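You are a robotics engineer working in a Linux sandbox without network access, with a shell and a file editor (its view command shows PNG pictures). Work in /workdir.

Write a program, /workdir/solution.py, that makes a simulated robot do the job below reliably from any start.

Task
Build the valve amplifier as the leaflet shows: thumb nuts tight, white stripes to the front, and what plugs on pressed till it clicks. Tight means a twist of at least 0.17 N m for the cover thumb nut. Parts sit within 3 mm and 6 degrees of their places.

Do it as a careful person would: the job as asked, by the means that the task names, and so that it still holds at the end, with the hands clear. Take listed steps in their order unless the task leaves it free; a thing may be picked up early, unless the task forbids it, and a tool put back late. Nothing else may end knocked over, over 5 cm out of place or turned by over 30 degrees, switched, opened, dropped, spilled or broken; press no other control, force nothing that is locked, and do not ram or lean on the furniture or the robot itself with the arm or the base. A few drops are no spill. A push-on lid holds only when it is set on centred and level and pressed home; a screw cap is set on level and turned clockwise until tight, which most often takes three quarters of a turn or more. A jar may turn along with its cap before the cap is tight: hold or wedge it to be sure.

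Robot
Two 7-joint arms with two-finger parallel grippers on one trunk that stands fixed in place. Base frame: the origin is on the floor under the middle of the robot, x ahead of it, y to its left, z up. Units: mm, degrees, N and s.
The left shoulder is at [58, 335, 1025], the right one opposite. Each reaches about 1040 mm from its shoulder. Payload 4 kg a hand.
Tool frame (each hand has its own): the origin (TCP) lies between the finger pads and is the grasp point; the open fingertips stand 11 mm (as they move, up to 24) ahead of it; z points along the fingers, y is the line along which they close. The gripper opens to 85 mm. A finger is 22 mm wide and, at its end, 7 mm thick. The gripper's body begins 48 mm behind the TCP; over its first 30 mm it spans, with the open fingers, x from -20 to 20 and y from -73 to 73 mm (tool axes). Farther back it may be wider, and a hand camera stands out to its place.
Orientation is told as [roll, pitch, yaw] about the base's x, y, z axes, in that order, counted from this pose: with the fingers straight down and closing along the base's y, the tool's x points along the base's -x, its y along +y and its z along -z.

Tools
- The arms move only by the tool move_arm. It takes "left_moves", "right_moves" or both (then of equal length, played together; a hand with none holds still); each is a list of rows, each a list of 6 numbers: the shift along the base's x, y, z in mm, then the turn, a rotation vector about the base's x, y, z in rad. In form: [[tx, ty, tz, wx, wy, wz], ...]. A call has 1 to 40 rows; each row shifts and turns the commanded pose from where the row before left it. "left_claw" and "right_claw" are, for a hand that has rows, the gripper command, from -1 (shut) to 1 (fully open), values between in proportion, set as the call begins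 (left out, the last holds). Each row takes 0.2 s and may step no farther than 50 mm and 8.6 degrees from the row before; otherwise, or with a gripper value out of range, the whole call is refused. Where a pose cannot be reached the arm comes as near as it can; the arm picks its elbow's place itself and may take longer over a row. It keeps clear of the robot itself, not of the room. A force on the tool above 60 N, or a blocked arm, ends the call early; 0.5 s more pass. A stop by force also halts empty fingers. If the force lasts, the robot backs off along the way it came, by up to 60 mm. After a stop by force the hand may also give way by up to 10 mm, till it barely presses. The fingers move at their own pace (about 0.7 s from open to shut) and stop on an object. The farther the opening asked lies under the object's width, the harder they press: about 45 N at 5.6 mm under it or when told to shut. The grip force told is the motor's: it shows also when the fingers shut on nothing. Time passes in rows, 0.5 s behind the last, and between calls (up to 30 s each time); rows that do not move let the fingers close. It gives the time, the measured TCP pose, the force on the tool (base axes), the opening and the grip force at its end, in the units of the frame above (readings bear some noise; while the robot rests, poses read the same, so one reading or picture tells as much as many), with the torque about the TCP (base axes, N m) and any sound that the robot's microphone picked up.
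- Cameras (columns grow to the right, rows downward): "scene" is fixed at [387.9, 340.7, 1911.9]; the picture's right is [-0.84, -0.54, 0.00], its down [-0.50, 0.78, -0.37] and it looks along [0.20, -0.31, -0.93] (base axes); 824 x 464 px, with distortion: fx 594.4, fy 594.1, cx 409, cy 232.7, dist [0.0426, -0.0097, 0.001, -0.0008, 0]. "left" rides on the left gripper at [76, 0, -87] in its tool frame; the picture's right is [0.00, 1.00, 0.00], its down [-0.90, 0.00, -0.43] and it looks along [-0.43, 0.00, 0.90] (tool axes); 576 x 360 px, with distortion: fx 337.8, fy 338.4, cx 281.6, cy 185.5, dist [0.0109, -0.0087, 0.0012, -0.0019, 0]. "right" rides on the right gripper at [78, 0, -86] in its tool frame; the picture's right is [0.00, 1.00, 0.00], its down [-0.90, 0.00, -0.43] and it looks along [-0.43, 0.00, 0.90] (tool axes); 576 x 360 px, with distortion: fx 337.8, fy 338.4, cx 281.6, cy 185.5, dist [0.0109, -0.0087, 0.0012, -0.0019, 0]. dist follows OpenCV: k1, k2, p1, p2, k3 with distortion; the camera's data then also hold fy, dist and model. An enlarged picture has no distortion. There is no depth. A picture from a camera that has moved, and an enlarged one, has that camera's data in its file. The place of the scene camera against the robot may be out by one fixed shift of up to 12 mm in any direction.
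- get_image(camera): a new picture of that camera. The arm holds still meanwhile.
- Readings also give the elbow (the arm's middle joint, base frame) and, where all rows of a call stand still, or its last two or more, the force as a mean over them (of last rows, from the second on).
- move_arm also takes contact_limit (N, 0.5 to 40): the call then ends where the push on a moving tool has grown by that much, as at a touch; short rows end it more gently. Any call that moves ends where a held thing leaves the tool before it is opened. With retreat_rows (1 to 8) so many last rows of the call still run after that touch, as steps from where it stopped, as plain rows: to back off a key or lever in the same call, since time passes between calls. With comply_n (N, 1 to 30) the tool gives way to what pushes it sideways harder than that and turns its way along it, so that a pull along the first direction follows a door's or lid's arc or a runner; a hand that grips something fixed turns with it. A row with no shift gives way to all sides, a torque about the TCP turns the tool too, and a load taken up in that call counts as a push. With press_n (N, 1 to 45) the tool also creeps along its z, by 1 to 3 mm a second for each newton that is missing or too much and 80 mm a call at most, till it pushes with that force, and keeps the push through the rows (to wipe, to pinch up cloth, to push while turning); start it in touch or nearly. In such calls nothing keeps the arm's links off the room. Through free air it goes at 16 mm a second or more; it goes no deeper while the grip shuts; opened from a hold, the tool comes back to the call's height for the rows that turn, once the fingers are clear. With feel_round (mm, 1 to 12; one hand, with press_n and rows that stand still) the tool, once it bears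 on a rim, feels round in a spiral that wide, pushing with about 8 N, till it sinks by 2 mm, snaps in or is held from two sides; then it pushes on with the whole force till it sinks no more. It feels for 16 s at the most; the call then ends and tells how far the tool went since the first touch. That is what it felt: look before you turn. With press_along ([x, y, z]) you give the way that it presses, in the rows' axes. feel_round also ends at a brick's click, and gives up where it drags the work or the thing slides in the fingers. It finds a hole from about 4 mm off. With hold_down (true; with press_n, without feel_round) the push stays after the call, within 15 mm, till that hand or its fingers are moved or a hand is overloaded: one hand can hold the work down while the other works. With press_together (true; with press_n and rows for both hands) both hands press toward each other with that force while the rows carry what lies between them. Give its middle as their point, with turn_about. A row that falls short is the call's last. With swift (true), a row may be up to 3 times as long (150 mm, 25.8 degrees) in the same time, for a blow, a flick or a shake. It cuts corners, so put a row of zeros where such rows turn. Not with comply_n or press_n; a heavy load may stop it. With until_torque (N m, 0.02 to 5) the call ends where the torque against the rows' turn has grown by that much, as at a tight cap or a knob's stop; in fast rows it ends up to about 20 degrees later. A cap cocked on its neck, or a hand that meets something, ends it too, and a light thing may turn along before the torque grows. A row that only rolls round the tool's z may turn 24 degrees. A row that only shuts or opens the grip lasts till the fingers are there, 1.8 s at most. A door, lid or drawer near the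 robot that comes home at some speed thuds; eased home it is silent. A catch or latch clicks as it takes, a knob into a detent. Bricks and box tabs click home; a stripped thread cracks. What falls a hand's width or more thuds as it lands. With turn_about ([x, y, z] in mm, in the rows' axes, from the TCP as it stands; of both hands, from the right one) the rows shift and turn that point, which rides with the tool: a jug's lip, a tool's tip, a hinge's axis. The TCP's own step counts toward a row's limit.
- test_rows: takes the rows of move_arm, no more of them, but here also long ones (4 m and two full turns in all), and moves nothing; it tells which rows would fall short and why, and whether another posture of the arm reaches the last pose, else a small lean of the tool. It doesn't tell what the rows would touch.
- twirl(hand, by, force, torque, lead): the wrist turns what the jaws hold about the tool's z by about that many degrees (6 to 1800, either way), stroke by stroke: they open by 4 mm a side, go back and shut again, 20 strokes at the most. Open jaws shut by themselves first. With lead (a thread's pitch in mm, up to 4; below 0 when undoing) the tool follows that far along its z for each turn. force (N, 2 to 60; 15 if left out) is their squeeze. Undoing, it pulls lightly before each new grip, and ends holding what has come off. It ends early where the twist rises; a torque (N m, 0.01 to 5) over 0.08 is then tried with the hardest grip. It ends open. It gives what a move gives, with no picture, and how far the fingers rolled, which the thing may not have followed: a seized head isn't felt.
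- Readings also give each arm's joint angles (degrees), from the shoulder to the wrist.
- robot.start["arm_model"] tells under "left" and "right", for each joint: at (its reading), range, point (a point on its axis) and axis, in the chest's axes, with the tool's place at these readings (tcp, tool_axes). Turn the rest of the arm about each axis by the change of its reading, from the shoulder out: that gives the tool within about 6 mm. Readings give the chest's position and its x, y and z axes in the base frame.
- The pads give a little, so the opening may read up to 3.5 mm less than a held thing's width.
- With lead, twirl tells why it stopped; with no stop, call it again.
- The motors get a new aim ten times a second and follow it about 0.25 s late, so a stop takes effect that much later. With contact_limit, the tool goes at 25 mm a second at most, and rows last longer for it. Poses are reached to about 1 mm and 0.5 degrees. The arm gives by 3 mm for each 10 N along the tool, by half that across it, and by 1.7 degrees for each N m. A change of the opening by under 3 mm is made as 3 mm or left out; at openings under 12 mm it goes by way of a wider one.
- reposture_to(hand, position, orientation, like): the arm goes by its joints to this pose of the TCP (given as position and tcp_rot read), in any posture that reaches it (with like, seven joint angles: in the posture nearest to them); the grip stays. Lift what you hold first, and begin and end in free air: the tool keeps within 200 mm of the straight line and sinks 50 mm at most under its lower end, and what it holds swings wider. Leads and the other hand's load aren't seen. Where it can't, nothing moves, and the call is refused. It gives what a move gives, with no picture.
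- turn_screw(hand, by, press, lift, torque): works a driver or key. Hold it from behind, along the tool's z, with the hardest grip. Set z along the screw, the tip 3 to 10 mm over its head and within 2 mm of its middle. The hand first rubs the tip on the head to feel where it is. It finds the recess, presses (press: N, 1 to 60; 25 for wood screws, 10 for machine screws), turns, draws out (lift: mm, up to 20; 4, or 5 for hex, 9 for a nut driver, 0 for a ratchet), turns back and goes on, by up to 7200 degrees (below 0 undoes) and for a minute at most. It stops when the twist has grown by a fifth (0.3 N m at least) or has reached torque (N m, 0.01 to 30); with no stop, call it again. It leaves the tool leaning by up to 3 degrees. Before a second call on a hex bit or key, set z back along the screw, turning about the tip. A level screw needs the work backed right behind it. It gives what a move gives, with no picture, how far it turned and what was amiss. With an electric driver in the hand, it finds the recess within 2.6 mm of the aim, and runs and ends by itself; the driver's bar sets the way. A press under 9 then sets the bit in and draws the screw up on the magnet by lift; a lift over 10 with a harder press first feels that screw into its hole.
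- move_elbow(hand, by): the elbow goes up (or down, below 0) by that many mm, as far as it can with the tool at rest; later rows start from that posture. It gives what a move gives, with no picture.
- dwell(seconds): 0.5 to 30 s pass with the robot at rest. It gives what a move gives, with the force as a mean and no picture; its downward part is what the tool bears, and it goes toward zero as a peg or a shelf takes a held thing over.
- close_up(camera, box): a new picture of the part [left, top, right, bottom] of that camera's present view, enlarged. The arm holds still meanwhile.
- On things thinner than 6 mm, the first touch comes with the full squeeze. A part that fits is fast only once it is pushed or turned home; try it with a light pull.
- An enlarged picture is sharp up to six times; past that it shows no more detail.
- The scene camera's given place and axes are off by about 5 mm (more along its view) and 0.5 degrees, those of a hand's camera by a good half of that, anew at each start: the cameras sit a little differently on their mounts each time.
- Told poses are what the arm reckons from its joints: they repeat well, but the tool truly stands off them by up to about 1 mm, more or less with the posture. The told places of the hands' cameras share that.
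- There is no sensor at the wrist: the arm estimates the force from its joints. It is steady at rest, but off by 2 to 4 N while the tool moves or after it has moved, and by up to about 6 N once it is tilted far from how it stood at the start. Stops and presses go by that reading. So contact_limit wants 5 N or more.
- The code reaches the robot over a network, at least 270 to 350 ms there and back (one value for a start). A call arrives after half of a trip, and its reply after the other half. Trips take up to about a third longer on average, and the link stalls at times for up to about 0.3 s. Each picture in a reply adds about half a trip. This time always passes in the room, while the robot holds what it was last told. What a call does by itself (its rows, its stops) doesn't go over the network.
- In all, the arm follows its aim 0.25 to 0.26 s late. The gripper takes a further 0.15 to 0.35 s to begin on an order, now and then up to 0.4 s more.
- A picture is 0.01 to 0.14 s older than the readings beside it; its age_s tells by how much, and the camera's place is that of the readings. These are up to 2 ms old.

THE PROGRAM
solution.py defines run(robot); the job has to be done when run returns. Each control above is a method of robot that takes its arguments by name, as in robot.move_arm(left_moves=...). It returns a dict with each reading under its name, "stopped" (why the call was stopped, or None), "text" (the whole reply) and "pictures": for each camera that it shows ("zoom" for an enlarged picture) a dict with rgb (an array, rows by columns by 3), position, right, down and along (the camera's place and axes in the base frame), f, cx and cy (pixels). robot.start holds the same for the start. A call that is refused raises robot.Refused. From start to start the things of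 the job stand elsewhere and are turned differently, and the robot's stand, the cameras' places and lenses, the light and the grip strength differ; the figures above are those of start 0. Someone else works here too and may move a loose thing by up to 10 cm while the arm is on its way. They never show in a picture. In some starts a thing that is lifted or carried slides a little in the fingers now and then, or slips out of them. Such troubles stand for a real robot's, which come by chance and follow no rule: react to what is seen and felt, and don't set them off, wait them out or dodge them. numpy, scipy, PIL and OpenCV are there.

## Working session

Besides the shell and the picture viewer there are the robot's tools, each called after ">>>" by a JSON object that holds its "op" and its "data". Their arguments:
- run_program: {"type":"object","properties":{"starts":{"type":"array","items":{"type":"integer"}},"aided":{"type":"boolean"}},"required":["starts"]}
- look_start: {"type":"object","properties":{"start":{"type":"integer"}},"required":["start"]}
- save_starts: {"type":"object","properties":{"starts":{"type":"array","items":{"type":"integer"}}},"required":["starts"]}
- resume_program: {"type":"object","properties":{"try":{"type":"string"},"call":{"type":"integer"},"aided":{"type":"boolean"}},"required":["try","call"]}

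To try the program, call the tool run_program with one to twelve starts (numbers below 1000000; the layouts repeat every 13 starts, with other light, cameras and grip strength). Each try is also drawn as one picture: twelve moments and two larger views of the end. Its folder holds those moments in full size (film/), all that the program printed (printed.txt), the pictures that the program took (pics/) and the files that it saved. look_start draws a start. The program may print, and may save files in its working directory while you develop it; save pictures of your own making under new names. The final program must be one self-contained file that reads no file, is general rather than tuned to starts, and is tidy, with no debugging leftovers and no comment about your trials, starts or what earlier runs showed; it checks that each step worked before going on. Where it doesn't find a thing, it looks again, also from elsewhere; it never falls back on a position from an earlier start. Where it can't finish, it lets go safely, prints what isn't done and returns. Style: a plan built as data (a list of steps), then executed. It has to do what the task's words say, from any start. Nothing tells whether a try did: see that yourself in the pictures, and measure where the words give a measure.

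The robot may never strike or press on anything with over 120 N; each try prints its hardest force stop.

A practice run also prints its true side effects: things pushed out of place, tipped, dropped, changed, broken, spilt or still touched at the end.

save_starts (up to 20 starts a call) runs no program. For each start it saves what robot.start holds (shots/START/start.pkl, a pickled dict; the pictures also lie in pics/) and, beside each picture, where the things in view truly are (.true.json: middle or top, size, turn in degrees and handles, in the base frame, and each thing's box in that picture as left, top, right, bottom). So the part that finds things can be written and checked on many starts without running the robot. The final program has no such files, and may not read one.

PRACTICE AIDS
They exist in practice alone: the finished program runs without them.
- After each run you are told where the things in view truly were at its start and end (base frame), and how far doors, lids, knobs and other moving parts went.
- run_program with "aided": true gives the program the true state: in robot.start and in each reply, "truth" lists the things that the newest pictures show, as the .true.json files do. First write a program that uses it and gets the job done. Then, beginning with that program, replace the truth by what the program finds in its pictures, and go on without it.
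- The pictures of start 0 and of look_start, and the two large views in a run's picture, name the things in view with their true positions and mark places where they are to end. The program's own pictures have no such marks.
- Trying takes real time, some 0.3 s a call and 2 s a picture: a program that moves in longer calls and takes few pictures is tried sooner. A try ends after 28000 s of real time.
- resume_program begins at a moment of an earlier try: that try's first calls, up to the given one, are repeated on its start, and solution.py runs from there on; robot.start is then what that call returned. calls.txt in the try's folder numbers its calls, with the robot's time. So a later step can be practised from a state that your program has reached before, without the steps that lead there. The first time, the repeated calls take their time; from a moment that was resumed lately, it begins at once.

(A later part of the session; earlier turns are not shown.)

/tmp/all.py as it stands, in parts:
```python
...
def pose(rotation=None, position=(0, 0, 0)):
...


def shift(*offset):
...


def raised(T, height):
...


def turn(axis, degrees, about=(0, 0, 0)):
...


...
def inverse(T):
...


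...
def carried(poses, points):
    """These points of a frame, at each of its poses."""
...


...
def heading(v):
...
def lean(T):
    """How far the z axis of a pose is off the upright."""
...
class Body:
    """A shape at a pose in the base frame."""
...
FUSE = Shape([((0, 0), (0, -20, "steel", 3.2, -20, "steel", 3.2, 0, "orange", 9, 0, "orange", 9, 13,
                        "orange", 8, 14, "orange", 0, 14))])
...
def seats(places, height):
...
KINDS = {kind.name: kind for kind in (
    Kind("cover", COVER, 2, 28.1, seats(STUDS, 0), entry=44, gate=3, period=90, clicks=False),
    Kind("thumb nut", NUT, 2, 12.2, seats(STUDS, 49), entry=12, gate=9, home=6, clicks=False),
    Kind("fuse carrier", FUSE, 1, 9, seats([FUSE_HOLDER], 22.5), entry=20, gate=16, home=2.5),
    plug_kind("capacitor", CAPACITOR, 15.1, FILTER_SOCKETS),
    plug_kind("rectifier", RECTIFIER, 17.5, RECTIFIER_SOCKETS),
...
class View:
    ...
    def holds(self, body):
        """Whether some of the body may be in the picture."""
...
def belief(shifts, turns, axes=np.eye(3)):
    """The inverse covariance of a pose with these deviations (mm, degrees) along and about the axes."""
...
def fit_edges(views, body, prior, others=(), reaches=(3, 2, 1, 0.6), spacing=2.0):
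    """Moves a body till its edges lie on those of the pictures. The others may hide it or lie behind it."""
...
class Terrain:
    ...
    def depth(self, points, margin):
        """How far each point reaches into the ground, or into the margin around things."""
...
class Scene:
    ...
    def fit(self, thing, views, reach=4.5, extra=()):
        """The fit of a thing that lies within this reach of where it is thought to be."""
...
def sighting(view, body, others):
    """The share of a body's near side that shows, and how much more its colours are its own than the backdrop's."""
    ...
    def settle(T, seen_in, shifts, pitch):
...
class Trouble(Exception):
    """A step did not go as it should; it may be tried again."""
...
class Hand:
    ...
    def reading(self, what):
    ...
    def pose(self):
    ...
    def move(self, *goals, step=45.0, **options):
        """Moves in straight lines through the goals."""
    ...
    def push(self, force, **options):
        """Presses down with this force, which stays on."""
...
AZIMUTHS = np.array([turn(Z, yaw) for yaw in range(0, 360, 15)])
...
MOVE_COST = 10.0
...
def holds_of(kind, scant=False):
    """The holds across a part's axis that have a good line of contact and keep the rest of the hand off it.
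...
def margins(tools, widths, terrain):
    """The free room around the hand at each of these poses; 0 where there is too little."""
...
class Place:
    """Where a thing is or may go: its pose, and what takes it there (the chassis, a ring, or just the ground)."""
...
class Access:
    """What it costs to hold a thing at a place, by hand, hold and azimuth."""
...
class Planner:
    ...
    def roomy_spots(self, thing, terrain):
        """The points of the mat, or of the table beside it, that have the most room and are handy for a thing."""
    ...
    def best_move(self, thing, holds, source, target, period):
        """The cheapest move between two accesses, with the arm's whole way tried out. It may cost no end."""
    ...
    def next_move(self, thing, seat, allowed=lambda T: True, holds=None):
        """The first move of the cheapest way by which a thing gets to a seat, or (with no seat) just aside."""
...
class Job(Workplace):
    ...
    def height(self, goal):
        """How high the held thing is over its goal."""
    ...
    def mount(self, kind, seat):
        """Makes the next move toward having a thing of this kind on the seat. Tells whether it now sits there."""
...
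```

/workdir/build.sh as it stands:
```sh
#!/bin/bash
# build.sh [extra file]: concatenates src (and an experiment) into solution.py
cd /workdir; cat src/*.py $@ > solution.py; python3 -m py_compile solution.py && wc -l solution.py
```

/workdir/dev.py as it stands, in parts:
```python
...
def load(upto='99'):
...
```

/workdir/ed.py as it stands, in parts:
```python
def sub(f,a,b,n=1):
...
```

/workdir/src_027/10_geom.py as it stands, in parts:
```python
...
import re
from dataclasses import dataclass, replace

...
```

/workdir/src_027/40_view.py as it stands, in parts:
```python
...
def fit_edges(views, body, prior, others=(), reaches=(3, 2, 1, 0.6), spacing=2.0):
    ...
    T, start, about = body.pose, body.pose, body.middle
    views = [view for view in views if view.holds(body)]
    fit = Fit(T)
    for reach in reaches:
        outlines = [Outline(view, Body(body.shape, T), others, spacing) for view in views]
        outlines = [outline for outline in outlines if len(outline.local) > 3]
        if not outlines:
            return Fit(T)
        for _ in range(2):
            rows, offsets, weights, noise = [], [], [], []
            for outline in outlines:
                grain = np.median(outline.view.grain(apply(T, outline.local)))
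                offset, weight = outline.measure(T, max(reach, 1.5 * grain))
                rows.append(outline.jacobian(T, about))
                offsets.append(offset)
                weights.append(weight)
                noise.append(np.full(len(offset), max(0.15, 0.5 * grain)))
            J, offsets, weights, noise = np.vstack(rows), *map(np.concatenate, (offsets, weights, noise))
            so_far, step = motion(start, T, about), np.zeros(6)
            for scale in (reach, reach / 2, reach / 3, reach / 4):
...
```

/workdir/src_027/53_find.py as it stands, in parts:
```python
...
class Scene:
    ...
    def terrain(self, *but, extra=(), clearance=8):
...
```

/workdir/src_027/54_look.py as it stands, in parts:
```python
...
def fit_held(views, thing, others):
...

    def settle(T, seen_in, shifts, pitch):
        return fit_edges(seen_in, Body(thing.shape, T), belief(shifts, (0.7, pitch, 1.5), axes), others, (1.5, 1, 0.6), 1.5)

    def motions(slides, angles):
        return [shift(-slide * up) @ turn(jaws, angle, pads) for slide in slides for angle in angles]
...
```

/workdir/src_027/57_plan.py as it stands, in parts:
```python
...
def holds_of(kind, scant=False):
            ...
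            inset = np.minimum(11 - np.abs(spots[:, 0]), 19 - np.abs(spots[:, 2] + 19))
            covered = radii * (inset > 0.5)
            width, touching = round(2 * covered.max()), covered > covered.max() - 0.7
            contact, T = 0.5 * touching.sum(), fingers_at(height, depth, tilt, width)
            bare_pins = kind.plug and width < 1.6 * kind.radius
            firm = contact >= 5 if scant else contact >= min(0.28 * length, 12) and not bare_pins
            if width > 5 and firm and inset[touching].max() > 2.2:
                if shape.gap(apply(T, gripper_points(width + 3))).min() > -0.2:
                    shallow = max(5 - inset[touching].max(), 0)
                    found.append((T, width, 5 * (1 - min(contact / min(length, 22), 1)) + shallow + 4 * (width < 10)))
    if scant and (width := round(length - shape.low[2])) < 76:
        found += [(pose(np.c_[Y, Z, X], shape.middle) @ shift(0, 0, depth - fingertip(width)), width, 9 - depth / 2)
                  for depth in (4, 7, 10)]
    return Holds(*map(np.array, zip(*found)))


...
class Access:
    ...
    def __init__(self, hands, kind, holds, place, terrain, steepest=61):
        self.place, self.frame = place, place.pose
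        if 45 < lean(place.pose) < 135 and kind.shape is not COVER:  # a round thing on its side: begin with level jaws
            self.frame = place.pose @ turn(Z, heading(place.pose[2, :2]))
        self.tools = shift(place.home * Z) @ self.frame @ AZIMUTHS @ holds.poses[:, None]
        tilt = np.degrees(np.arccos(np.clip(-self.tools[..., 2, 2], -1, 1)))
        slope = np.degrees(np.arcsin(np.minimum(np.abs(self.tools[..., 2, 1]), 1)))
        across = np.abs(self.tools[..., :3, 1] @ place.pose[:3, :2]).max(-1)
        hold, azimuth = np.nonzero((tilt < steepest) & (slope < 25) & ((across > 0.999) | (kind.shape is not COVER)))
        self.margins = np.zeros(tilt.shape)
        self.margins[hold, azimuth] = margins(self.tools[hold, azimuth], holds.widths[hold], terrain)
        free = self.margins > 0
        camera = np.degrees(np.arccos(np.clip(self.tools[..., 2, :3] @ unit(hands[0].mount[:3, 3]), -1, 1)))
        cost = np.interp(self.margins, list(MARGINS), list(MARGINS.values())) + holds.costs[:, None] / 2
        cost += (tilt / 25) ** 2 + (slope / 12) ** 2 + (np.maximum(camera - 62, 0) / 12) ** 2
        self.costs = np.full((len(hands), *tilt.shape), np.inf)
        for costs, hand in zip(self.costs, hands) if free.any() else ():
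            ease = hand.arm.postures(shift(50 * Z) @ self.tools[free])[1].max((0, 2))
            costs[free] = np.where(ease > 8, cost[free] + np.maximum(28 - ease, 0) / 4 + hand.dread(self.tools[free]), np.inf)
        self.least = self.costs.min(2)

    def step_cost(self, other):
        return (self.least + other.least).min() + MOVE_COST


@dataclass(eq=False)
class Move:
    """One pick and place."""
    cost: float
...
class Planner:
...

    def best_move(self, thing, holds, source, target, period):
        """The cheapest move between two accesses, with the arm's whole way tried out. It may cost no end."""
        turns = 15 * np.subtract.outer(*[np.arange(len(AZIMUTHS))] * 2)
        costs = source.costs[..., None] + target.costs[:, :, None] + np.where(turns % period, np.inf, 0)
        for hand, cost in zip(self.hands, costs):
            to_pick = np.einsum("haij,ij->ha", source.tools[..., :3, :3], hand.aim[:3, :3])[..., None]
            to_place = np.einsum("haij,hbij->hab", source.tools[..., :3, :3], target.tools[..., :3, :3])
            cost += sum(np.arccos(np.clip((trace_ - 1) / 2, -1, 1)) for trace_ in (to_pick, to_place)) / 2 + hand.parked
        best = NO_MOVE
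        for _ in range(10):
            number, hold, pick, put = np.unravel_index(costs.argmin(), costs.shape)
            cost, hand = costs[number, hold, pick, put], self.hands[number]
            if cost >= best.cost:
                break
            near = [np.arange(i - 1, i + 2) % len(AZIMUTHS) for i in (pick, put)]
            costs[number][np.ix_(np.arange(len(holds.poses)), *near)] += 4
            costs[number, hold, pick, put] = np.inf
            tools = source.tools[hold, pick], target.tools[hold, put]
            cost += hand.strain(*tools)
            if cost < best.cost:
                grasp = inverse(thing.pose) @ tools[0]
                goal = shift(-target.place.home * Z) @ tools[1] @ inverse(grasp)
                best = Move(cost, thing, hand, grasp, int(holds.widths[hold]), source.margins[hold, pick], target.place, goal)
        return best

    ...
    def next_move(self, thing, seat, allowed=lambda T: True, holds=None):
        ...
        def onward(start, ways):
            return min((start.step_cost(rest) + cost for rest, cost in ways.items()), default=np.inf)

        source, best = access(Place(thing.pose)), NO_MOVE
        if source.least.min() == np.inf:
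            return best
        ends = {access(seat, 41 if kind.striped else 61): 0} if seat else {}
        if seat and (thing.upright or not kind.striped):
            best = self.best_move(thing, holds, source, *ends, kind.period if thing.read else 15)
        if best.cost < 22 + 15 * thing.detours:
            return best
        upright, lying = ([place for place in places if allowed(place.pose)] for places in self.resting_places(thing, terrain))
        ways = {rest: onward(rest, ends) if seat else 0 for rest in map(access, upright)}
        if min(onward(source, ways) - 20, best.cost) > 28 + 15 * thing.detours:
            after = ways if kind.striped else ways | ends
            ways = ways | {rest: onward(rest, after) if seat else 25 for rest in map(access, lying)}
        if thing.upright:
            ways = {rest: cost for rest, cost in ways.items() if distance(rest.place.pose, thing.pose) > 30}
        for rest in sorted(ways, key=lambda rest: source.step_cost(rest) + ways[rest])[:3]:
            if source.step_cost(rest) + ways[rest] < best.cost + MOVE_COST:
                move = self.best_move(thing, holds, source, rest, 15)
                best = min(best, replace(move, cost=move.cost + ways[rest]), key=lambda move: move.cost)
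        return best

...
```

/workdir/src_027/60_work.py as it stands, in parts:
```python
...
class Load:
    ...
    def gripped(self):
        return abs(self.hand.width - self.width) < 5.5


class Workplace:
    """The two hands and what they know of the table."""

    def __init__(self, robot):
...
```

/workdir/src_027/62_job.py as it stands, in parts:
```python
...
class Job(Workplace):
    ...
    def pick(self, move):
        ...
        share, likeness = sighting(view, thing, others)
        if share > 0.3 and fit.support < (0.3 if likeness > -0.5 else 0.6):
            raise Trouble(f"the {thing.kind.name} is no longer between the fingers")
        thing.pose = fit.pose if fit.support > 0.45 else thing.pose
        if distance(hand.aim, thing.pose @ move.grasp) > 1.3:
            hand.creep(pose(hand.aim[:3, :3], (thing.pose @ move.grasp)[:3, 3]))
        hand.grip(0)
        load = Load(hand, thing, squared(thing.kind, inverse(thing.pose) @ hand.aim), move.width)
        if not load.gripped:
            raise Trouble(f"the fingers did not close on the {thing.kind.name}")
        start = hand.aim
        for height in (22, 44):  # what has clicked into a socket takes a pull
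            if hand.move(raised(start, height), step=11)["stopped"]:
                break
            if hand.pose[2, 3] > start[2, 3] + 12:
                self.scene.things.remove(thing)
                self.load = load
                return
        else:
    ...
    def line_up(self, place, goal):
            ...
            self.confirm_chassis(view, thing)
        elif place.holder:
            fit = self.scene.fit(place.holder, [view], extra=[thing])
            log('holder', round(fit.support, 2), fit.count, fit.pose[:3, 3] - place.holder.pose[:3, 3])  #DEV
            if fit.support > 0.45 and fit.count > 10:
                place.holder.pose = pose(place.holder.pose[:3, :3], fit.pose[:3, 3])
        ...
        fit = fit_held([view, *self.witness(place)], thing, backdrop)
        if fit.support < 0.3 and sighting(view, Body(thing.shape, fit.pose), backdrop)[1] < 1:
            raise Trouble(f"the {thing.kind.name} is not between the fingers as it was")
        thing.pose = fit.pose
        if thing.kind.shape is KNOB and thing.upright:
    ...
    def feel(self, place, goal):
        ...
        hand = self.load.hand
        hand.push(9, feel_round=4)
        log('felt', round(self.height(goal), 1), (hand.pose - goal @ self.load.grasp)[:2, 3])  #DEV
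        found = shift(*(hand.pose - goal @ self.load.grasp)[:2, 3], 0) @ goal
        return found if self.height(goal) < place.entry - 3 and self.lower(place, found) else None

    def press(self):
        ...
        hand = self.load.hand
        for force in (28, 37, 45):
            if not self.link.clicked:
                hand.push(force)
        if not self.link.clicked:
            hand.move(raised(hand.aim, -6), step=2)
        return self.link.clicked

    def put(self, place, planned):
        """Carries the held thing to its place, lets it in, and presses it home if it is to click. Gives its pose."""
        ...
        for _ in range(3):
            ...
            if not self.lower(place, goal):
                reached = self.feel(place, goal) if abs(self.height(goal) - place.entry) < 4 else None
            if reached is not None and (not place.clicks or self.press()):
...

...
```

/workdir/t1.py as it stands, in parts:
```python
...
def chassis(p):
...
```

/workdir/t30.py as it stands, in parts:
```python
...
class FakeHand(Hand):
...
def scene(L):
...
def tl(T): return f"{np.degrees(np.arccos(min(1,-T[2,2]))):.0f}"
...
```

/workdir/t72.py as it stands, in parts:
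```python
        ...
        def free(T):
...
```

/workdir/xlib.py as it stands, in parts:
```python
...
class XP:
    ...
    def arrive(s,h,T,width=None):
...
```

```bash
cd /workdir; cat ed.py; cat > e10.py <<'E'
from ed import *
# planner: clear sight, and room to press
sub('57', """        cost += (tilt / 25) ** 2 + (slope / 12) ** 2 + (np.maximum(camera - 62, 0) / 12) ** 2
""", """        cost += (tilt / 25) ** 2 + (slope / 12) ** 2 + (np.maximum(camera - 62, 0) / 12) ** 2
        sight = np.linspace(hands[0].mount[:3, 3], 8 * Z, 40)
        cost[free] += 4 * terrain.depth(carried(shift((place.entry + 4) * Z) @ self.tools[free], sight), 1.5).any(1)
        if place.clicks:  # the hand follows what it presses home, and may slide on past it
            pressed = shift(-(place.home + 3.5) * Z) @ self.tools[free]
            cost[free] += 15 * (margins(pressed, holds.widths[free.nonzero()[0]], terrain) == 0)
""")
sub('57', """                    shallow = max(5 - inset[touching].max(), 0)
""", """                    shallow = max(5 - inset[touching].max(), 0) + 1.5 * max(min(9, 0.45 * length) - contact, 0)
""")
E
python3 e10.py; sed -n 205,413p src/53_find.py
```

```text
def sub(f,a,b,n=1):
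    import glob
    f=glob.glob(f'/workdir/src/{f}*')[0]
    s=open(f).read(); assert s.count(a)>=1,(f,a); assert n==0 or s.count(a)==n,(f,a,s.count(a)); open(f,'w').write(s.replace(a,b))
def between(f,a,b,new):
    import glob
    f=glob.glob(f'/workdir/src/{f}*')[0]
    s=open(f).read(); i=s.index(a); j=s.index(b,i); open(f,'w').write(s[:i]+new+s[j:])
    _, yaw, spans = max(options, key=lambda option: option[0])
    slab = Shape(boxes=[((*spans[:, 0] - [0, 2], 0), (*spans[:, 1] + [2, 0], MAT_THICKNESS), "bore", "mat")])
    return Body(slab, shift(0, 0, table) @ turn(Z, yaw)), opened(np.any(shown & (wood > np.maximum(mat, 2)), 0), 4)


@dataclass(eq=False)
class Thing(Body):
    """A loose or mounted thing. Its shape has no stripe, so that only a reading of the stripe turns it about its axis."""
    kind: Kind = None
    mounted: bool = False
    stripe_seen: bool = False
    detours: int = 0  # how often it has been set down short of its seat

    @property
    def upright(self):
        return lean(self.pose) < 35

    @property
    def lying(self):
        return 35 <= lean(self.pose) < 145

    @property
    def read(self):
        return self.stripe_seen or not self.kind.striped

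    @property
    def overturned(self):
        """Its pose if its ends were the other way round."""
        return self.pose @ turn(X, 180, self.shape.middle)

    def lies_like(self, other):
        return np.linalg.norm(self.middle - other.middle) < 4 and self.pose[:3, 2] @ other.pose[:3, 2] > 0.99


class Scene:
    """What is known of the table and of all that stands on it."""

    def __init__(self, evidence, chassis):
        self.chassis, self.things = chassis, []
        table = chassis.pose[2, 3] - PLATE_HEIGHT - MAT_THICKNESS
        self.mat, wood = find_mat(evidence, table)
        self.table = Body(Shape(boxes=[((0, -1000, -20), (1500, 1000, 0), "table", "table")]), shift(0, 0, table))
        spots = apply(inverse(self.mat.pose), np.dstack([MAP_PLACES, np.zeros(MAP_SIZE)]))
        self.off_mat = np.maximum(self.mat.shape.low - spots, spots - self.mat.shape.high)[..., :2].max(-1)
        self.ground = (table + MAT_THICKNESS * (self.off_mat < 1)).astype(np.float32)
        patches, _ = ndimage.label(opened(~wood & (self.off_mat > 0), 36))
        self.foreign = (patches > 0) & (np.bincount(patches.ravel())[patches] > (150 / CELL) ** 2)  # clutter or floor
        behind = (spots[..., 0] > self.mat.shape.high[0] + 8) & ~wood
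        self.foreign = ndimage.binary_dilation(self.foreign, iterations=40, mask=self.foreign | behind)
        clutter = self.foreign & (MAP_PLACES[..., 0] > self.mat.middle[0])
        self.leeway = np.where(self.off_mat > 0, CELL * ndimage.distance_transform_edt(~clutter), np.inf)
        self.barrier = self.ground + np.minimum(2 * CELL * ndimage.distance_transform_edt(clutter), 250).astype(np.float32)
        beside = (self.off_mat < 190) & (MAP_PLACES[..., 0] > self.mat.middle[0] + self.mat.shape.low[0] - self.mat.shape.middle[0])
        self.vacant = (self.off_mat < 25) | (beside & wood & (self.leeway > 30))  # where things may be set down
        self.range = self.off_mat + 1000 * ndimage.binary_erosion(self.foreign, disc(12))  # how far out things lie

    def bodies(self, *but):
        return [self.chassis, self.mat, self.table, *(thing for thing in self.things if thing not in but)]

    def terrain(self, *but, extra=(), clearance=8):
        things = [thing for thing in self.things if thing not in but]
        return Terrain(self.barrier, [self.chassis, *extra, *things], clearance)

    def move_chassis(self, T):
        """Takes the chassis to be at this pose, with all that is on it."""
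        moved = T @ inverse(self.chassis.pose)
        for body in [self.chassis, *(thing for thing in self.things if thing.mounted)]:
            body.pose = moved @ body.pose

    def built(self):
        """The chassis as one body with the parts that have clicked onto it, and all other bodies."""
        riders = {thing: seat for kind in KINDS.values() if kind.clicks for seat in kind.seats if (thing := self.seated(seat))}
        shape = stacked(CHASSIS, *((thing.shape, tuple(seat[:3, 3])) for thing, seat in riders.items()))
        return Body(shape, self.chassis.pose), self.bodies(*riders)[1:]

    def seated(self, seat):
        """The thing that is mounted on a seat of the chassis, or None."""
        return next((thing for thing in self.things if thing.mounted and distance(thing.pose, self.chassis.pose @ seat) < 15), None)

    def floor(self, points):
        """The height of the table, the mat or the chassis' plate under these points."""
        on_plate = np.all(np.abs(apply(inverse(self.chassis.pose), points)[..., :2]) < CHASSIS.high[:2], -1)
        return np.where(on_plate, self.chassis.pose[2, 3], self.ground[cells(points)])

    def settled(self, thing):
        """The thing's pose if it rests on level ground, else the pose that it has; and how far to trust it."""
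        axis = thing.pose[:3, 2]
        rest = Z * np.sign(axis[2]) if abs(axis[2]) > 0.7 else unit(axis * [1, 1, 0])
        T = twist(np.r_[0, 0, 0, swing(axis, rest)], thing.middle) @ thing.pose
        points = apply(T, thing.kind.shape.hull(4))
        in_ring = thing.kind.plug and thing.upright
        foot = T[2, 3] - RING_HEIGHT if in_ring else points[:, 2].min()
        contact = points[points[:, 2] < points[:, 2].min() + 3.5]
        heights = self.floor(np.vstack([contact + 4 * way for way in (X, Y, -X, -Y)]))
        rough = heights.max() > self.ground.max() + 1 or np.ptp(heights) > 1 or (foot - heights[0] > 7 and not in_ring)
        if rough or (thing.kind.shape is COVER and rest[2] == 0):
            return thing.pose, belief(4, (7, 7, 12))
        tilt = 0.4 if rest[2] else 2.5
        return shift(0, 0, heights[0] - foot) @ T, belief((4, 4, 0.5), (tilt, tilt, 12))

    def in_ring(self, thing):
        return thing.kind.plug and thing.upright and thing.pose[2, 3] < self.ground[cells(thing.pose[:3, 3])] + 2 * RING_HEIGHT

    def ensemble(self, thing):
        """The shape to seek a thing by, which for a plug takes in its ring, and the other bodies."""
        if not self.in_ring(thing):
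            return thing.shape, self.bodies(thing)
        rings = [ring for ring in self.things if ring.shape is RING and distance(ring.pose, thing.pose) < 25]
        return stacked(thing.shape, (RING, (0, 0, -RING_HEIGHT))), self.bodies(thing, *rings)

    def fit(self, thing, views, reach=4.5, extra=()):
        """The fit of a thing that lies within this reach of where it is thought to be."""
        (T, prior), (shape, others) = self.settled(thing), self.ensemble(thing)
        T = slide_to_edges(views, Body(shape, T), lattice((reach, reach, 0), 1.5), [*others, *extra])
        return fit_edges(views, Body(shape, T), prior, [*others, *extra], (2.5, 1.5, 0.8))

    def seeds(self, evidence, within):
        """Spots at which the views see something that they don't explain."""
        places = np.dstack([MAP_PLACES, self.ground])[::2, ::2]
        places[..., 2] = self.floor(places) + 8
        votes = np.zeros(places.shape[:2], np.float32)
        for one in evidence:
            index, inside = one.locate(places.astype(np.float32))
            strange = (one.odds.max(0) - one.believed > 1.5)[index]
            votes += inside * (np.linalg.norm(places - one.eye, axis=2) < one.depth[index]) * (2.0 * strange - 0.99)
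        busy = cv2.GaussianBlur((votes > 0).astype(np.float32), (0, 0), 2.2) > 0.22
        return (places - 8 * Z)[busy & (self.range[::2, ::2] < within) & (np.indices(busy.shape).sum(0) % 2 == 0)]

    def guesses(self, evidence, kind, spots):
        """Distinct poses at which a thing of this kind may be."""
        shape, rests = kind.shape.plain, np.array(kind.rests(), np.float32)
        poses = np.tile(rests, (len(spots), 1, 1, 1))
        poses[..., :3, 3] += spots[:, None]
        gains = total_gain(evidence, shape, poses.reshape(-1, 4, 4), shape.radius / 2.2).reshape(poses.shape[:2])
        leading = (gains >= np.sort(gains)[:, -min(3, len(rests)), None]) & (gains > 0.3 * kind.least_gain)
        poses = poses[leading | ((np.abs(rests[:, 2, 2]) > 0.9) & (gains > -kind.least_gain))]
        gains = total_gain(evidence, shape, poses, min(shape.radius / 4.5, 8))
        poses, distinct = poses[np.argsort(-gains)[:np.sum(gains > 0.7 * kind.least_gain)]], []
        middles = carried(poses, shape.middle[None])[:, 0]
        while len(poses):
            distinct.append(poses[0].astype(float))
            apart = np.linalg.norm(middles - middles[0], axis=1) > 0.35 * shape.radius + 4
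            other = apart | (poses[:, :3, 2] @ poses[0, :3, 2] < 0.8)
            poses, middles = poses[other], middles[other]
        return distinct + [self.chassis.pose @ seat for seat in kind.seats]

    def clashes(self, thing):
        """Whether a thing would lie well inside another."""
        points = apply(thing.pose, thing.kind.shape.skin(5)[0])
        others = [other for other in self.things if not (other.kind.name == "ring" and thing.kind.plug and thing.upright)]
        if not any(distance(thing.pose, self.chassis.pose @ seat) < 15 for seat in thing.kind.seats):
            others.append(self.chassis)
        return any(np.mean(other.gap(points) < -3) > 0.1 for other in others
                   if np.linalg.norm(other.middle - thing.middle) < other.shape.radius + thing.shape.radius)

    def lacking(self, kind):
        return kind.count - sum(thing.kind is kind for thing in self.things)

    def ring_under(self, thing):
        """The ring in which a plug must stand, if it is not yet known."""
        foot = np.r_[thing.pose[:2, 3], self.ground[cells(thing.pose[:3, 3])]]
        known = any(other.shape is RING and np.linalg.norm(other.pose[:3, 3] - foot) < 15 for other in self.things)
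        return [Thing(RING, shift(foot), KINDS["ring"])] if self.in_ring(thing) and not known else []

    def search(self, evidence, within=220):
        """Adds the things that are lacking. Colours propose each, and its edges must bear it out."""
        for one in evidence:
            one.begin(self)
        views, spots = [one.view for one in evidence], self.seeds(evidence, within)
        sought, queue, tick, merits = list(filter(self.lacking, KINDS.values())), [], itertools.count(), {}

        def offer(thing, stage, trust):
            gain = total_gain(evidence, thing.shape, [thing.pose], thing.shape.radius / 7)[0]
            if gain * max(trust, 1) > thing.kind.least_gain:
                heapq.heappush(queue, (-gain * trust, next(tick), thing, stage, trust, len(self.things)))

        for kind in sought:
            for T in self.guesses(evidence, kind, spots):
                offer(Thing(kind.shape.plain, T, kind), "guessed", 1.3)
        while queue:
            score, _, thing, stage, trust, known_then = heapq.heappop(queue)
            if self.lacking(thing.kind) < -1:
                continue
            if known_then < len(self.things):
                offer(thing, stage, trust)
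            elif stage == "guessed":
                free = 0 if thing.upright and thing.kind.plug or not thing.kind.radius else 1
                thing.pose = climb(evidence, thing, thing.shape.radius / 6, [(3, 0, 8, 0), (1.5, 2 * free, 4, 6 * free)])
                offer(thing, "placed", 1.0)
            elif self.clashes(thing):
                continue
            elif stage in ("placed", "rival"):
                fit = self.fit(thing, views)
                thing.pose = fit.pose
                among_clutter = self.leeway[cells(thing.middle)] < 40
                if fit.support > (0.7 if among_clutter else 0.5) and fit.count > 8:
                    offer(thing, "borne out", fit.support ** 2)
                    if stage == "placed" and thing.kind.plug:
                        for kind in (kind for kind in sought if kind.plug and kind is not thing.kind):
                            offer(Thing(kind.shape.plain, thing.pose, kind), "rival", 1.0)
            else:
                for new in [thing, *self.ring_under(thing)]:
                    merits[new] = -score * trust
                    self.things.append(new)
                    for one in evidence:
                        one.explain(new)
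        for thing in sorted(merits, key=merits.get):
            if self.lacking(thing.kind) < 0:
                self.things.remove(thing)
```

```bash
cd /workdir; cat > e10.py <<'E'
from ed import *
sub('57', "max(min(9, 0.45 * length) - contact, 0)", "max(8.5 - contact, 0)")
sub('62', """        for _ in range(2):
            self.load.hand.move(raised(goal @ self.load.grasp, place.home - 4), step=2 + place.entry // 20, contact_limit=7)
""", """        for _ in range(2):
            self.load.hand.move(raised(goal @ self.load.grasp, place.home - 4), step=2 + place.entry // 20, contact_limit=7)
            self.load.confirm()
""")
sub('62', """        hand.push(9, feel_round=4)
""", """        hand.push(9, feel_round=4)
        self.load.confirm()
""")
sub('62', """        if not load.gripped:
            raise Trouble(f"the {thing.kind.name} has slipped")
""", """        load.confirm()
""")
sub('60', """        return abs(self.hand.width - self.width) < 5.5
""", """        return abs(self.hand.width - self.width) < 5.5

    def confirm(self):
        if not self.gripped:
            raise Trouble(f"the {self.thing.kind.name} has slipped")
""")
sub('62', """        for force in (28, 37, 45):
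            if not self.link.clicked:
                hand.push(force)
        if not self.link.clicked:
            hand.move(raised(hand.aim, -6), step=2)
        return self.link.clicked
""", """        for force in (28, 37, 45):
            if not self.link.clicked:
                self.load.confirm()
                hand.push(force, comply_n=3)  # the arm's own side push would roll the thing between the pads
        if not self.link.clicked and hand.reading("force")[2] > 30:
            hand.move(raised(hand.aim, -7), step=2)
        return self.link.clicked
""")
sub('62', "if abs(self.height(goal) - place.entry) < 4 else None", "if -6.5 < self.height(goal) - place.entry < 4 else None")
sub('62', """        if fit.support < 0.3 and sighting(view, Body(thing.shape, fit.pose), backdrop)[1] < 1:
""", """        share, likeness = sighting(view, Body(thing.shape, fit.pose), backdrop)
        if fit.support < 0.3 and likeness < 1 and share > 0.1:
""")
E
python3 e10.py; cat t30.py | head -50; cat both.sh; sed -n 127,192p src/40_view.py
```

```text
from t18 import *
class FakeHand(Hand):
    def __init__(s,name,start):
        s.name=name; s.side=1 if name=='left' else -1
        s.arm=Kinematics(start['arm_model'][name],pose(np.transpose(start["chest axes"]), start["chest position"]))
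        s.aim=tool_pose((390,420*s.side,1170),-50*s.side,45); s.parked=False; s.mishaps=[]; s.mount=shift(77,0,-87)
        q,e=s.arm.postures([s.aim]); q=q.reshape(-1,7); e=e.ravel()-abs(q[:,6])/3; s.q=q[e.argmax()]
    @property
    def joints(s): return s.q
def scene(L):
    f=f'data/scene{L}.pkl'
    import os
    if not os.path.exists(f):
        VV,V,ch,tr=aligned(L); S=Scene([Evidence(v) for v in V],ch)
        pickle.dump({k:v for k,v in S.__dict__.items() if isinstance(v,np.ndarray)},open(f,'wb'))
    S=Scene.__new__(Scene); S.__dict__.update(pickle.load(open(f,'rb')))
    F=pickle.load(open(f'data/found{L}.pkl','rb')); S.chassis=Body(CHASSIS,F[-1][1])
    S.things=[Thing(KINDS[m].shape.plain,T,KINDS[m]) for m,T in F[:-1]]
    return S
def tl(T): return f"{np.degrees(np.arccos(min(1,-T[2,2]))):.0f}"
if __name__=='__main__':
  st=pickle.load(open('shots/1/start.pkl','rb')); H=[FakeHand(n,st) for n in ('left','right')]
  t=time.time(); print({k.name:len(holds_of(k).poses) for k in KINDS.values() if k.seats},time.time()-t)
  for L in map(int,sys.argv[1:]):
    S=scene(L); P=Planner(S,H); rng=np.random.default_rng(L); out=[]; t0=time.time()
    for t in S.things:
        if t.upright and t.kind.period==360:
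            t.stripe_seen=True; t.pose=t.pose@turn(Z,(rng.uniform(-40,40) if t.kind.plug else rng.uniform(0,360))-90-heading(t.pose[:3,0]))
    for k in KINDS.values():
        for seat in k.seats:
            place=Place(S.chassis.pose@seat,S.chassis,k.entry,k.gate,k.home)
            for _ in range(6):
                c=sorted([t for t in S.things if t.kind is k and not t.mounted],key=lambda t:not t.upright)
                for t in c:
                    m=P.next_move(t,place)
                    if m.cost<np.inf and m.margin>2: break
                    m2=P.clearing_move(t)
                    if m2.cost<np.inf: m=m2; t=m.thing; out.append('CLEAR'); break
                    if m.cost<np.inf: break
                else: out.append(f'**{k.name} FAIL at {t.middle.round()}**'); t.mounted=True; t.pose=place.pose; break
                (m.cost>18 or m.margin<5) and out.append(f"{t.kind.name[:3]}{'' if m.place is place else '>'+str(m.goal[:2,3].round())+('L' if lean(m.goal)>45 else '')}:{m.hand.name[0]}{m.cost:.0f}({tl(t.pose@m.grasp)}/{tl(m.goal@m.grasp)} m{m.margin:.0f})")
                t.pose=m.goal; t.stripe_seen=t.upright
                if m.place is place: t.mounted=True; break
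    print(L,round(time.time()-t0),' '.join(out),flush=True)
#!/bin/bash
export OMP_NUM_THREADS=1; cd /workdir
python3 $1 0 1 2 3 4 5 6 > /tmp/a.txt 2>&1 & python3 $1 7 8 9 10 11 12 > /tmp/b.txt 2>&1; wait; cat /tmp/a.txt /tmp/b.txt
class Fit:
    pose: np.ndarray
    support: float = 0.0  # the share of the expected edges that were seen
    count: int = 0  # how many edge points were seen
    information: np.ndarray = None  # inverse covariance of the pose, about the shape's middle


def belief(shifts, turns, axes=np.eye(3)):
    """The inverse covariance of a pose with these deviations (mm, degrees) along and about the axes."""
    frame = np.kron(np.eye(2), axes)
    return frame @ np.diag(1 / np.r_[np.broadcast_to(shifts, 3), np.radians(np.broadcast_to(turns, 3))] ** 2) @ frame.T


def fit_edges(views, body, prior, others=(), reaches=(3, 2, 1, 0.6), spacing=2.0):
    """Moves a body till its edges lie on those of the pictures. The others may hide it or lie behind it."""
    T, start, about = body.pose, body.pose, body.middle
    views = [view for view in views if view.holds(body)]
    fit = Fit(T)
    for reach in reaches:
        outlines = [Outline(view, Body(body.shape, T), others, spacing) for view in views]
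        outlines = [outline for outline in outlines if len(outline.local) > 3]
        if not outlines:
            return Fit(T)
        for _ in range(2):
            rows, offsets, weights, noise = [], [], [], []
            for outline in outlines:
                grain = np.median(outline.view.grain(apply(T, outline.local)))
                offset, weight = outline.measure(T, max(reach, 1.5 * grain))
                rows.append(outline.jacobian(T, about))
                offsets.append(offset)
                weights.append(weight)
                noise.append(np.full(len(offset), max(0.15, 0.5 * grain)))
            J, offsets, weights, noise = np.vstack(rows), *map(np.concatenate, (offsets, weights, noise))
            so_far, step = motion(start, T, about), np.zeros(6)
            for scale in (reach, reach / 2, reach / 3, reach / 4):
                misfit = (offsets - J @ step) / np.maximum(scale, noise)
                w = weights / (1 + misfit ** 2) ** 2 / (3 * np.maximum(noise, scale / 2)) ** 2
                information = J.T @ (J * w[:, None])
                step = np.linalg.solve(information + prior, J.T @ (w * offsets) - prior @ so_far)
            T = twist(step, about) @ T
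        seen = weights * (np.abs(offsets - J @ step) < 3 * noise)
        fit = Fit(T, seen.sum() / len(seen), int(seen.sum()), information)
    return fit


def slide_to_edges(views, body, motions, others=(), blur=1.0):
    """The pose, out of those that these small motions give, whose edges show best. blur is in mm."""
    poses = np.asarray(motions) @ body.pose
    scores = np.zeros(len(poses))
    for view in (view for view in views if view.holds(body)):
        outline = Outline(view, body, others, max(2.0, body.shape.radius / 30))
        if len(outline.local) > 3:
            points, _, normals = outline.at(body.pose)
            soft = max(1, blur / np.median(view.grain(points)))
            image = view.blurred(round(2 * soft) / 2)
            pixels = view.project(carried(poses, outline.local))
            change = view.sample(pixels + soft * normals, image) - view.sample(pixels - soft * normals, image)
            response = np.where(outline.vague, 0.7 * np.linalg.norm(change, axis=2), np.sum(change * outline.step, 2))
            scores += np.sum(np.tanh(response / 40) * view.shows(pixels), 1)
    return poses[scores.argmax()] if scores.any() else body.pose


def lattice(reach, pitch, axes=np.eye(3)):
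    """Shifts on a grid, up to the reach along each of the axes."""
    steps = [np.arange(-(r // pitch), r // pitch + 1) * pitch for r in np.broadcast_to(reach, 3)]
    return np.array([shift(axes @ offset) for offset in itertools.product(*steps)])
```

```bash
cd /workdir; cat > e10.py <<'E'
from ed import *
sub('54', """    def settle(T, seen_in, shifts, pitch):
        return fit_edges(seen_in, Body(thing.shape, T), belief(shifts, (0.7, pitch, 1.5), axes), others, (1.5, 1, 0.6), 1.5)
""", """    def settle(T, seen_in, shifts, pitch):
        skew = 2.5 if thing.kind.shape is FUSE else 0.7  # its short head does little to line it up with the pads
        return fit_edges(seen_in, Body(thing.shape, T), belief(shifts, (skew, pitch, 1.5), axes), others, (1.5, 1, 0.6), 1.5)
""")
E
python3 e10.py; sed -i 's/k.entry,k.gate,k.home)/k.entry,k.gate,k.home,k.clicks)/' t30.py; ./build.sh; ./both.sh t30.py | cut -c1-420
```

```text
2695 solution.py
{'cover': 512, 'thumb nut': 313, 'fuse carrier': 613, 'capacitor': 636, 'rectifier': 674, 'power valve': 612, 'driver valve': 366, 'knob': 543} 5.690934181213379
0 34 fus>[ 688. -321.]L:r31(15/0 m5) fus:r20(38/52 m9)
1 34 fus>[ 592. -395.]L:r31(15/0 m5) fus:r21(45/45 m9) kno>[ 696. -282.]:r37(43/52 m3)
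2 37 fus:r27(52/38 m9) CLEAR cap>[736. 196.]:l30(28/60 m3)
3 28 fus:r23(38/52 m9) cap>[574. 385.]:r27(27/60 m9)
4 28 fus:r22(60/30 m9) kno>[ 586. -368.]:r19(24/30 m9) kno:r19(10/10 m3)
5 38 fus>[ 592. -309.]L:r25(9/0 m9) fus:r20(60/30 m9) cap>[608. 400.]L:l40(16/15 m3) cap>[574. 335.]:l25(45/45 m9)
6 70 fus:r23(60/30 m9) CLEAR cap>[735. 264.]:l31(32/60 m3) CLEAR cap>[654. 194.]:l34(35/52 m5) pow>[612. 389.]L:l34(14/15 m5) pow>[575. 265.]:l20(30/60 m9)
{'cover': 512, 'thumb nut': 313, 'fuse carrier': 613, 'capacitor': 636, 'rectifier': 674, 'power valve': 612, 'driver valve': 366, 'knob': 543} 5.685012340545654
7 41 fus:r20(37/52 m9) cap>[576. 334.]:l40(32/60 m5) cap>[576. 334.]:l29(28/60 m9) kno>[ 586. -368.]:r22(30/60 m9)
8 41 fus>[ 753. -276.]L:r26(0/0 m9) fus:r20(60/30 m9) cap>[733. 244.]:l39(33/60 m2) kno>[ 582. -216.]:r32(58/30 m9) kno:r39(20/20 m9)
9 45 fus>[ 612. -491.]L:r45(15/0 m2) CLEAR cap>[612. 398.]L:l44(14/15 m2) cap>[654. 196.]:l22(38/52 m9) cap>[654. 196.]:l32(38/52 m9)
10 42 fus>[ 586. -381.]L:r31(0/0 m5) fus:r20(60/30 m9) cap>[575. 334.]:r30(33/60 m5) cap>[635. 120.]L:l35(15/0 m9) cap>[575. 334.]:r23(30/60 m5)
11 29 fus:r25(59/38 m9) cap>[576. 334.]:l31(54/38 m9) kno:r11(0/0 m3)
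12 39 fus>[ 586. -337.]L:r25(0/0 m9) cap>[735. 244.]:r39(53/38 m9) pow>[575. 315.]:l35(29/60 m5)
```

```bash
cd /workdir; cat > t83.py <<'E'
from t30 import *
st=pickle.load(open('shots/1/start.pkl','rb')); H=[FakeHand(n,st) for n in ('left','right')]
for L in map(int,sys.argv[1:]):
    S=scene(L); P=Planner(S,H); rng=np.random.default_rng(L)
    for k in KINDS.values():
        if k.name=='knob': break
        for seat,t in zip(k.seats,[t for t in S.things if t.kind is k]): t.pose=S.chassis.pose@seat; t.mounted=True
    k=KINDS['knob']; knobs=[t for t in S.things if t.kind is k]
    for seat,t in zip(k.seats,knobs):
        place=Place(S.chassis.pose@seat,S.chassis,k.entry,k.gate,k.home,True)
        A=Access(H,k,holds_of(k),place,S.terrain(t),41)
        out=[]
        t.pose=shift(600,-330,761); t.stripe_seen=True
        for yaw in range(0,360,45):
            t.pose=shift(600,-330,761)@turn(Z,yaw); m=P.next_move(t,place)
            out.append(f"{m.hand.name[0]}{m.cost:.0f}{'' if m.place is place else '>'}({tl(m.goal@m.grasp)})")
        print(L,place.pose[:2,3].round(),A.least.min(1).round(1),' '.join(out))
        t.pose=place.pose; t.mounted=True
E
OMP_NUM_THREADS=1 python3 t83.py 8 10 4 1 | cut -c1-200
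```

```text
8 [692. -39.] [3.3 2.6] r5(10) r5(10) r5(10) r5(10) r7(10) r7(10) r6(10) r5(10)
8 [698.  19.] [1.4 3.4] r6(10) r6(10) r6(10) r7(10) r8(10) r9(10) r11(10) r7(10)
8 [704.  77.] [ 2.4 30.5] r17>(0) r17>(0) r17>(0) r17>(0) r17>(0) r17>(0) r17>(0) r17>(0)
10 [731.  26.] [3.  4.8] r18(30) r20(30) r10(30) r9(38) l9(30) l10(30) r12(30) r13(30)
10 [673.  24.] [0.9 3. ] r8(10) r7(10) r6(20) r6(20) r6(20) r6(20) r7(20) r8(20)
10 [615.  22.] [1.9 1.9] r6(0) r5(0) r4(0) r3(0) r3(0) r4(0) r5(0) r5(0)
4 [628.  38.] [1.5 1.5] r6(10) r7(10) r6(10) r5(20) r5(20) r4(10) r4(10) r5(10)
4 [627. -20.] [0.9 0.7] r4(0) r5(0) r4(0) r3(0) r3(0) r2(0) r2(0) r3(0)
4 [627. -78.] [2.4 1.9] r5(10) r6(0) r4(0) r4(0) r4(0) r4(0) r4(0) r4(10)
1 [627.  39.] [1.9 2.4] r6(10) r6(10) r7(10) r5(10) r5(10) r4(10) r4(10) r5(10)
1 [627. -19.] [0.8 0.7] r4(0) r5(0) r5(0) r3(0) r3(0) r2(0) r2(0) r3(0)
1 [627. -77.] [2.4 1.9] r5(10) r6(0) r6(0) r4(0) r4(0) r4(0) r4(0) r4(10)
```

```bash
cd /workdir; sed -i 's/t.pose=shift(600,-330,761)@turn(Z,yaw)/t.pose=shift(582,-216,761)@turn(Z,yaw)/; s/({tl(m.goal@m.grasp)})")/({tl(m.goal@m.grasp)}){str(m.goal[:2,3].round()) * (m.place is not place)}")/' t83.py; OMP_NUM_THREADS=1 python3 t83.py 8 | cut -c1-250; python3 - <<'E'
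import sys; sys.argv=['x']
from t30 import *
S=scene(8); P=Planner(S,[]); t=[t for t in S.things if t.kind.name=='knob'][0]
for u in S.things:
    if u.kind.seats and u is not t: u.pose=S.chassis.pose@u.kind.seats[0]
print(P.roomy_spots(t,S.terrain(t)))
E
```

```text
8 [692. -39.] [3.3 2.6] r5(10) r5(10) r5(10) r5(10) r7(10) r7(10) r7(10) r5(10)
8 [698.  19.] [1.4 3.4] r6(10) r6(10) r6(10) r7(10) r8(10) r8(10) r11(10) r10(10)
8 [704.  77.] [ 2.4 30.5] l10(10) l9(10) l11(10) l25(20) l23(20) r39(20) r38(20) r39(20)
[array([ 582.  , -228.  ,  760.57]), array([ 574.  , -338.  ,  760.57]), array([ 692.  , -228.  ,  760.57]), array([ 762.  , -346.  ,  760.57]), array([ 788.  , -174.  ,  760.57]), array([ 608.  , -472.  ,  749.57])]
```

```bash
cd /workdir; cat > e10.py <<'E'
from ed import *
sub('57', """        return (self.least + other.least).min() + MOVE_COST
""", """        return (self.least + other.least).min() + MOVE_COST

    def turned_costs(self, other):
        \"\"\"What a step to the other place, which it must reach unturned, costs for each turn that the thing has here.\"\"\"
        return np.array([(self.costs + np.roll(other.costs, k, 2)).min() for k in range(len(AZIMUTHS))]) + MOVE_COST
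""")
sub('57', """    def best_move(self, thing, holds, source, target, period):
        \"\"\"The cheapest move between two accesses, with the arm's whole way tried out. It may cost no end.\"\"\"
        turns = 15 * np.subtract.outer(*[np.arange(len(AZIMUTHS))] * 2)
        costs = source.costs[..., None] + target.costs[:, :, None] + np.where(turns % period, np.inf, 0)
""", """    def best_move(self, thing, holds, source, target, afterwards):
        \"\"\"The cheapest move between two accesses, with the arm's whole way tried out. It may cost no end.

        afterwards is the further cost, one for all or one for each turn with which the thing may arrive.\"\"\"
        steps, head_start = np.arange(len(AZIMUTHS)), round(heading((inverse(source.frame) @ thing.pose)[:3, 0]) / 15)
        afterwards = np.broadcast_to(afterwards, steps.shape)[(steps - steps[:, None] + head_start) % len(steps)]
        costs = source.costs[..., None] + target.costs[:, :, None] + afterwards
""")
sub('57', """            best = self.best_move(thing, holds, source, *ends, kind.period if thing.read else 15)
""", """            wrong = thing.read * (15 * np.arange(len(AZIMUTHS)) % kind.period)
            best = self.best_move(thing, holds, source, *ends, np.where(wrong, np.inf, 0))
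""")
sub('57', """        if thing.upright:
            ways = {rest""", """        aimed = seat and thing.stripe_seen
        if thing.upright and not aimed:
            ways = {rest""")
sub('57', """                move = self.best_move(thing, holds, source, rest, 15)
                best = min(best, replace(move, cost=move.cost + ways[rest]), key=lambda move: move.cost)
""", """                afterwards = rest.turned_costs(*ends) if aimed and lean(rest.frame) < 45 else ways[rest]
                best = min(best, self.best_move(thing, holds, source, rest, afterwards), key=lambda move: move.cost)
""")
sub('10', "from dataclasses import dataclass, replace", "from dataclasses import dataclass")
E
python3 e10.py; grep -n "replace(" src/*.py | grep -v 90_dev; ./build.sh; OMP_NUM_THREADS=1 python3 t83.py 8 | cut -c1-250; sed -i 's/t.pose=m.goal; t.stripe_seen=t.upright/t.pose=m.goal; t.stripe_seen=t.upright and t.kind.striped; t.detours+=1/' t30.py;  ./both.sh t30.py | cut -c1-420
```

```text
2704 solution.py
8 [692. -39.] [3.3 2.6] r5(10) r5(10) r5(10) r5(10) r7(10) r7(10) r7(10) r5(10)
8 [698.  19.] [1.4 3.4] r6(10) r6(10) r6(10) r7(10) r8(10) r8(10) r11(10) r10(10)
8 [704.  77.] [ 2.4 30.5] l10(10) l9(10) l11(10) r20>(0)[ 582. -216.] r20>(0)[ 582. -216.] r19>(0)[ 582. -216.] r18>(0)[ 582. -216.] r18>(0)[ 582. -216.]
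{'cover': 512, 'thumb nut': 313, 'fuse carrier': 613, 'capacitor': 636, 'rectifier': 674, 'power valve': 612, 'driver valve': 366, 'knob': 543} 5.529976844787598
0 32 fus>[ 688. -321.]L:r31(15/0 m5) fus:r20(38/52 m9)
1 30 fus>[ 592. -395.]L:r31(15/0 m5) fus:r21(45/45 m9) kno>[ 696. -282.]:r37(43/52 m3)
2 37 fus:r27(52/38 m9) CLEAR cap>[736. 196.]:l30(28/60 m3)
3 29 fus:r23(38/52 m9) cap>[574. 385.]:r27(27/60 m9)
4 30 fus:r22(60/30 m9) kno>[ 586. -368.]:r19(24/30 m9) kno:r19(10/10 m3)
5 38 fus>[ 592. -309.]L:r25(9/0 m9) fus:r20(60/30 m9) cap>[608. 400.]L:l40(16/15 m3) cap>[574. 335.]:l25(45/45 m9)
6 71 fus:r23(60/30 m9) CLEAR cap>[735. 264.]:l31(32/60 m3) CLEAR cap>[654. 194.]:l34(35/52 m5) pow>[612. 389.]L:l34(14/15 m5) pow>[575. 265.]:l20(30/60 m9)
{'cover': 512, 'thumb nut': 313, 'fuse carrier': 613, 'capacitor': 636, 'rectifier': 674, 'power valve': 612, 'driver valve': 366, 'knob': 543} 5.554354906082153
7 38 fus:r20(37/52 m9) cap>[576. 334.]:l40(32/60 m5) cap>[576. 334.]:l29(28/60 m9) kno>[ 586. -368.]:r22(30/60 m9)
8 40 fus>[ 753. -276.]L:r26(0/0 m9) fus:r20(60/30 m9) cap>[733. 244.]:l39(33/60 m2) kno>[ 582. -216.]:r32(58/30 m9)
9 46 fus>[ 612. -491.]L:r45(15/0 m2) CLEAR cap>[612. 398.]L:l44(14/15 m2) cap>[654. 196.]:l22(38/52 m9) cap>[654. 196.]:l32(38/52 m9)
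10 45 fus>[ 586. -381.]L:r31(0/0 m5) fus:r20(60/30 m9) cap>[575. 334.]:r30(33/60 m5) cap>[635. 120.]L:l35(15/0 m9) cap>[575. 334.]:r23(30/60 m5)
11 29 fus:r25(59/38 m9) cap>[576. 334.]:l31(54/38 m9) kno:r11(0/0 m3)
12 41 fus>[ 586. -337.]L:r25(0/0 m9) cap>[735. 244.]:r39(53/38 m9) pow>[575. 315.]:l35(29/60 m5)
```

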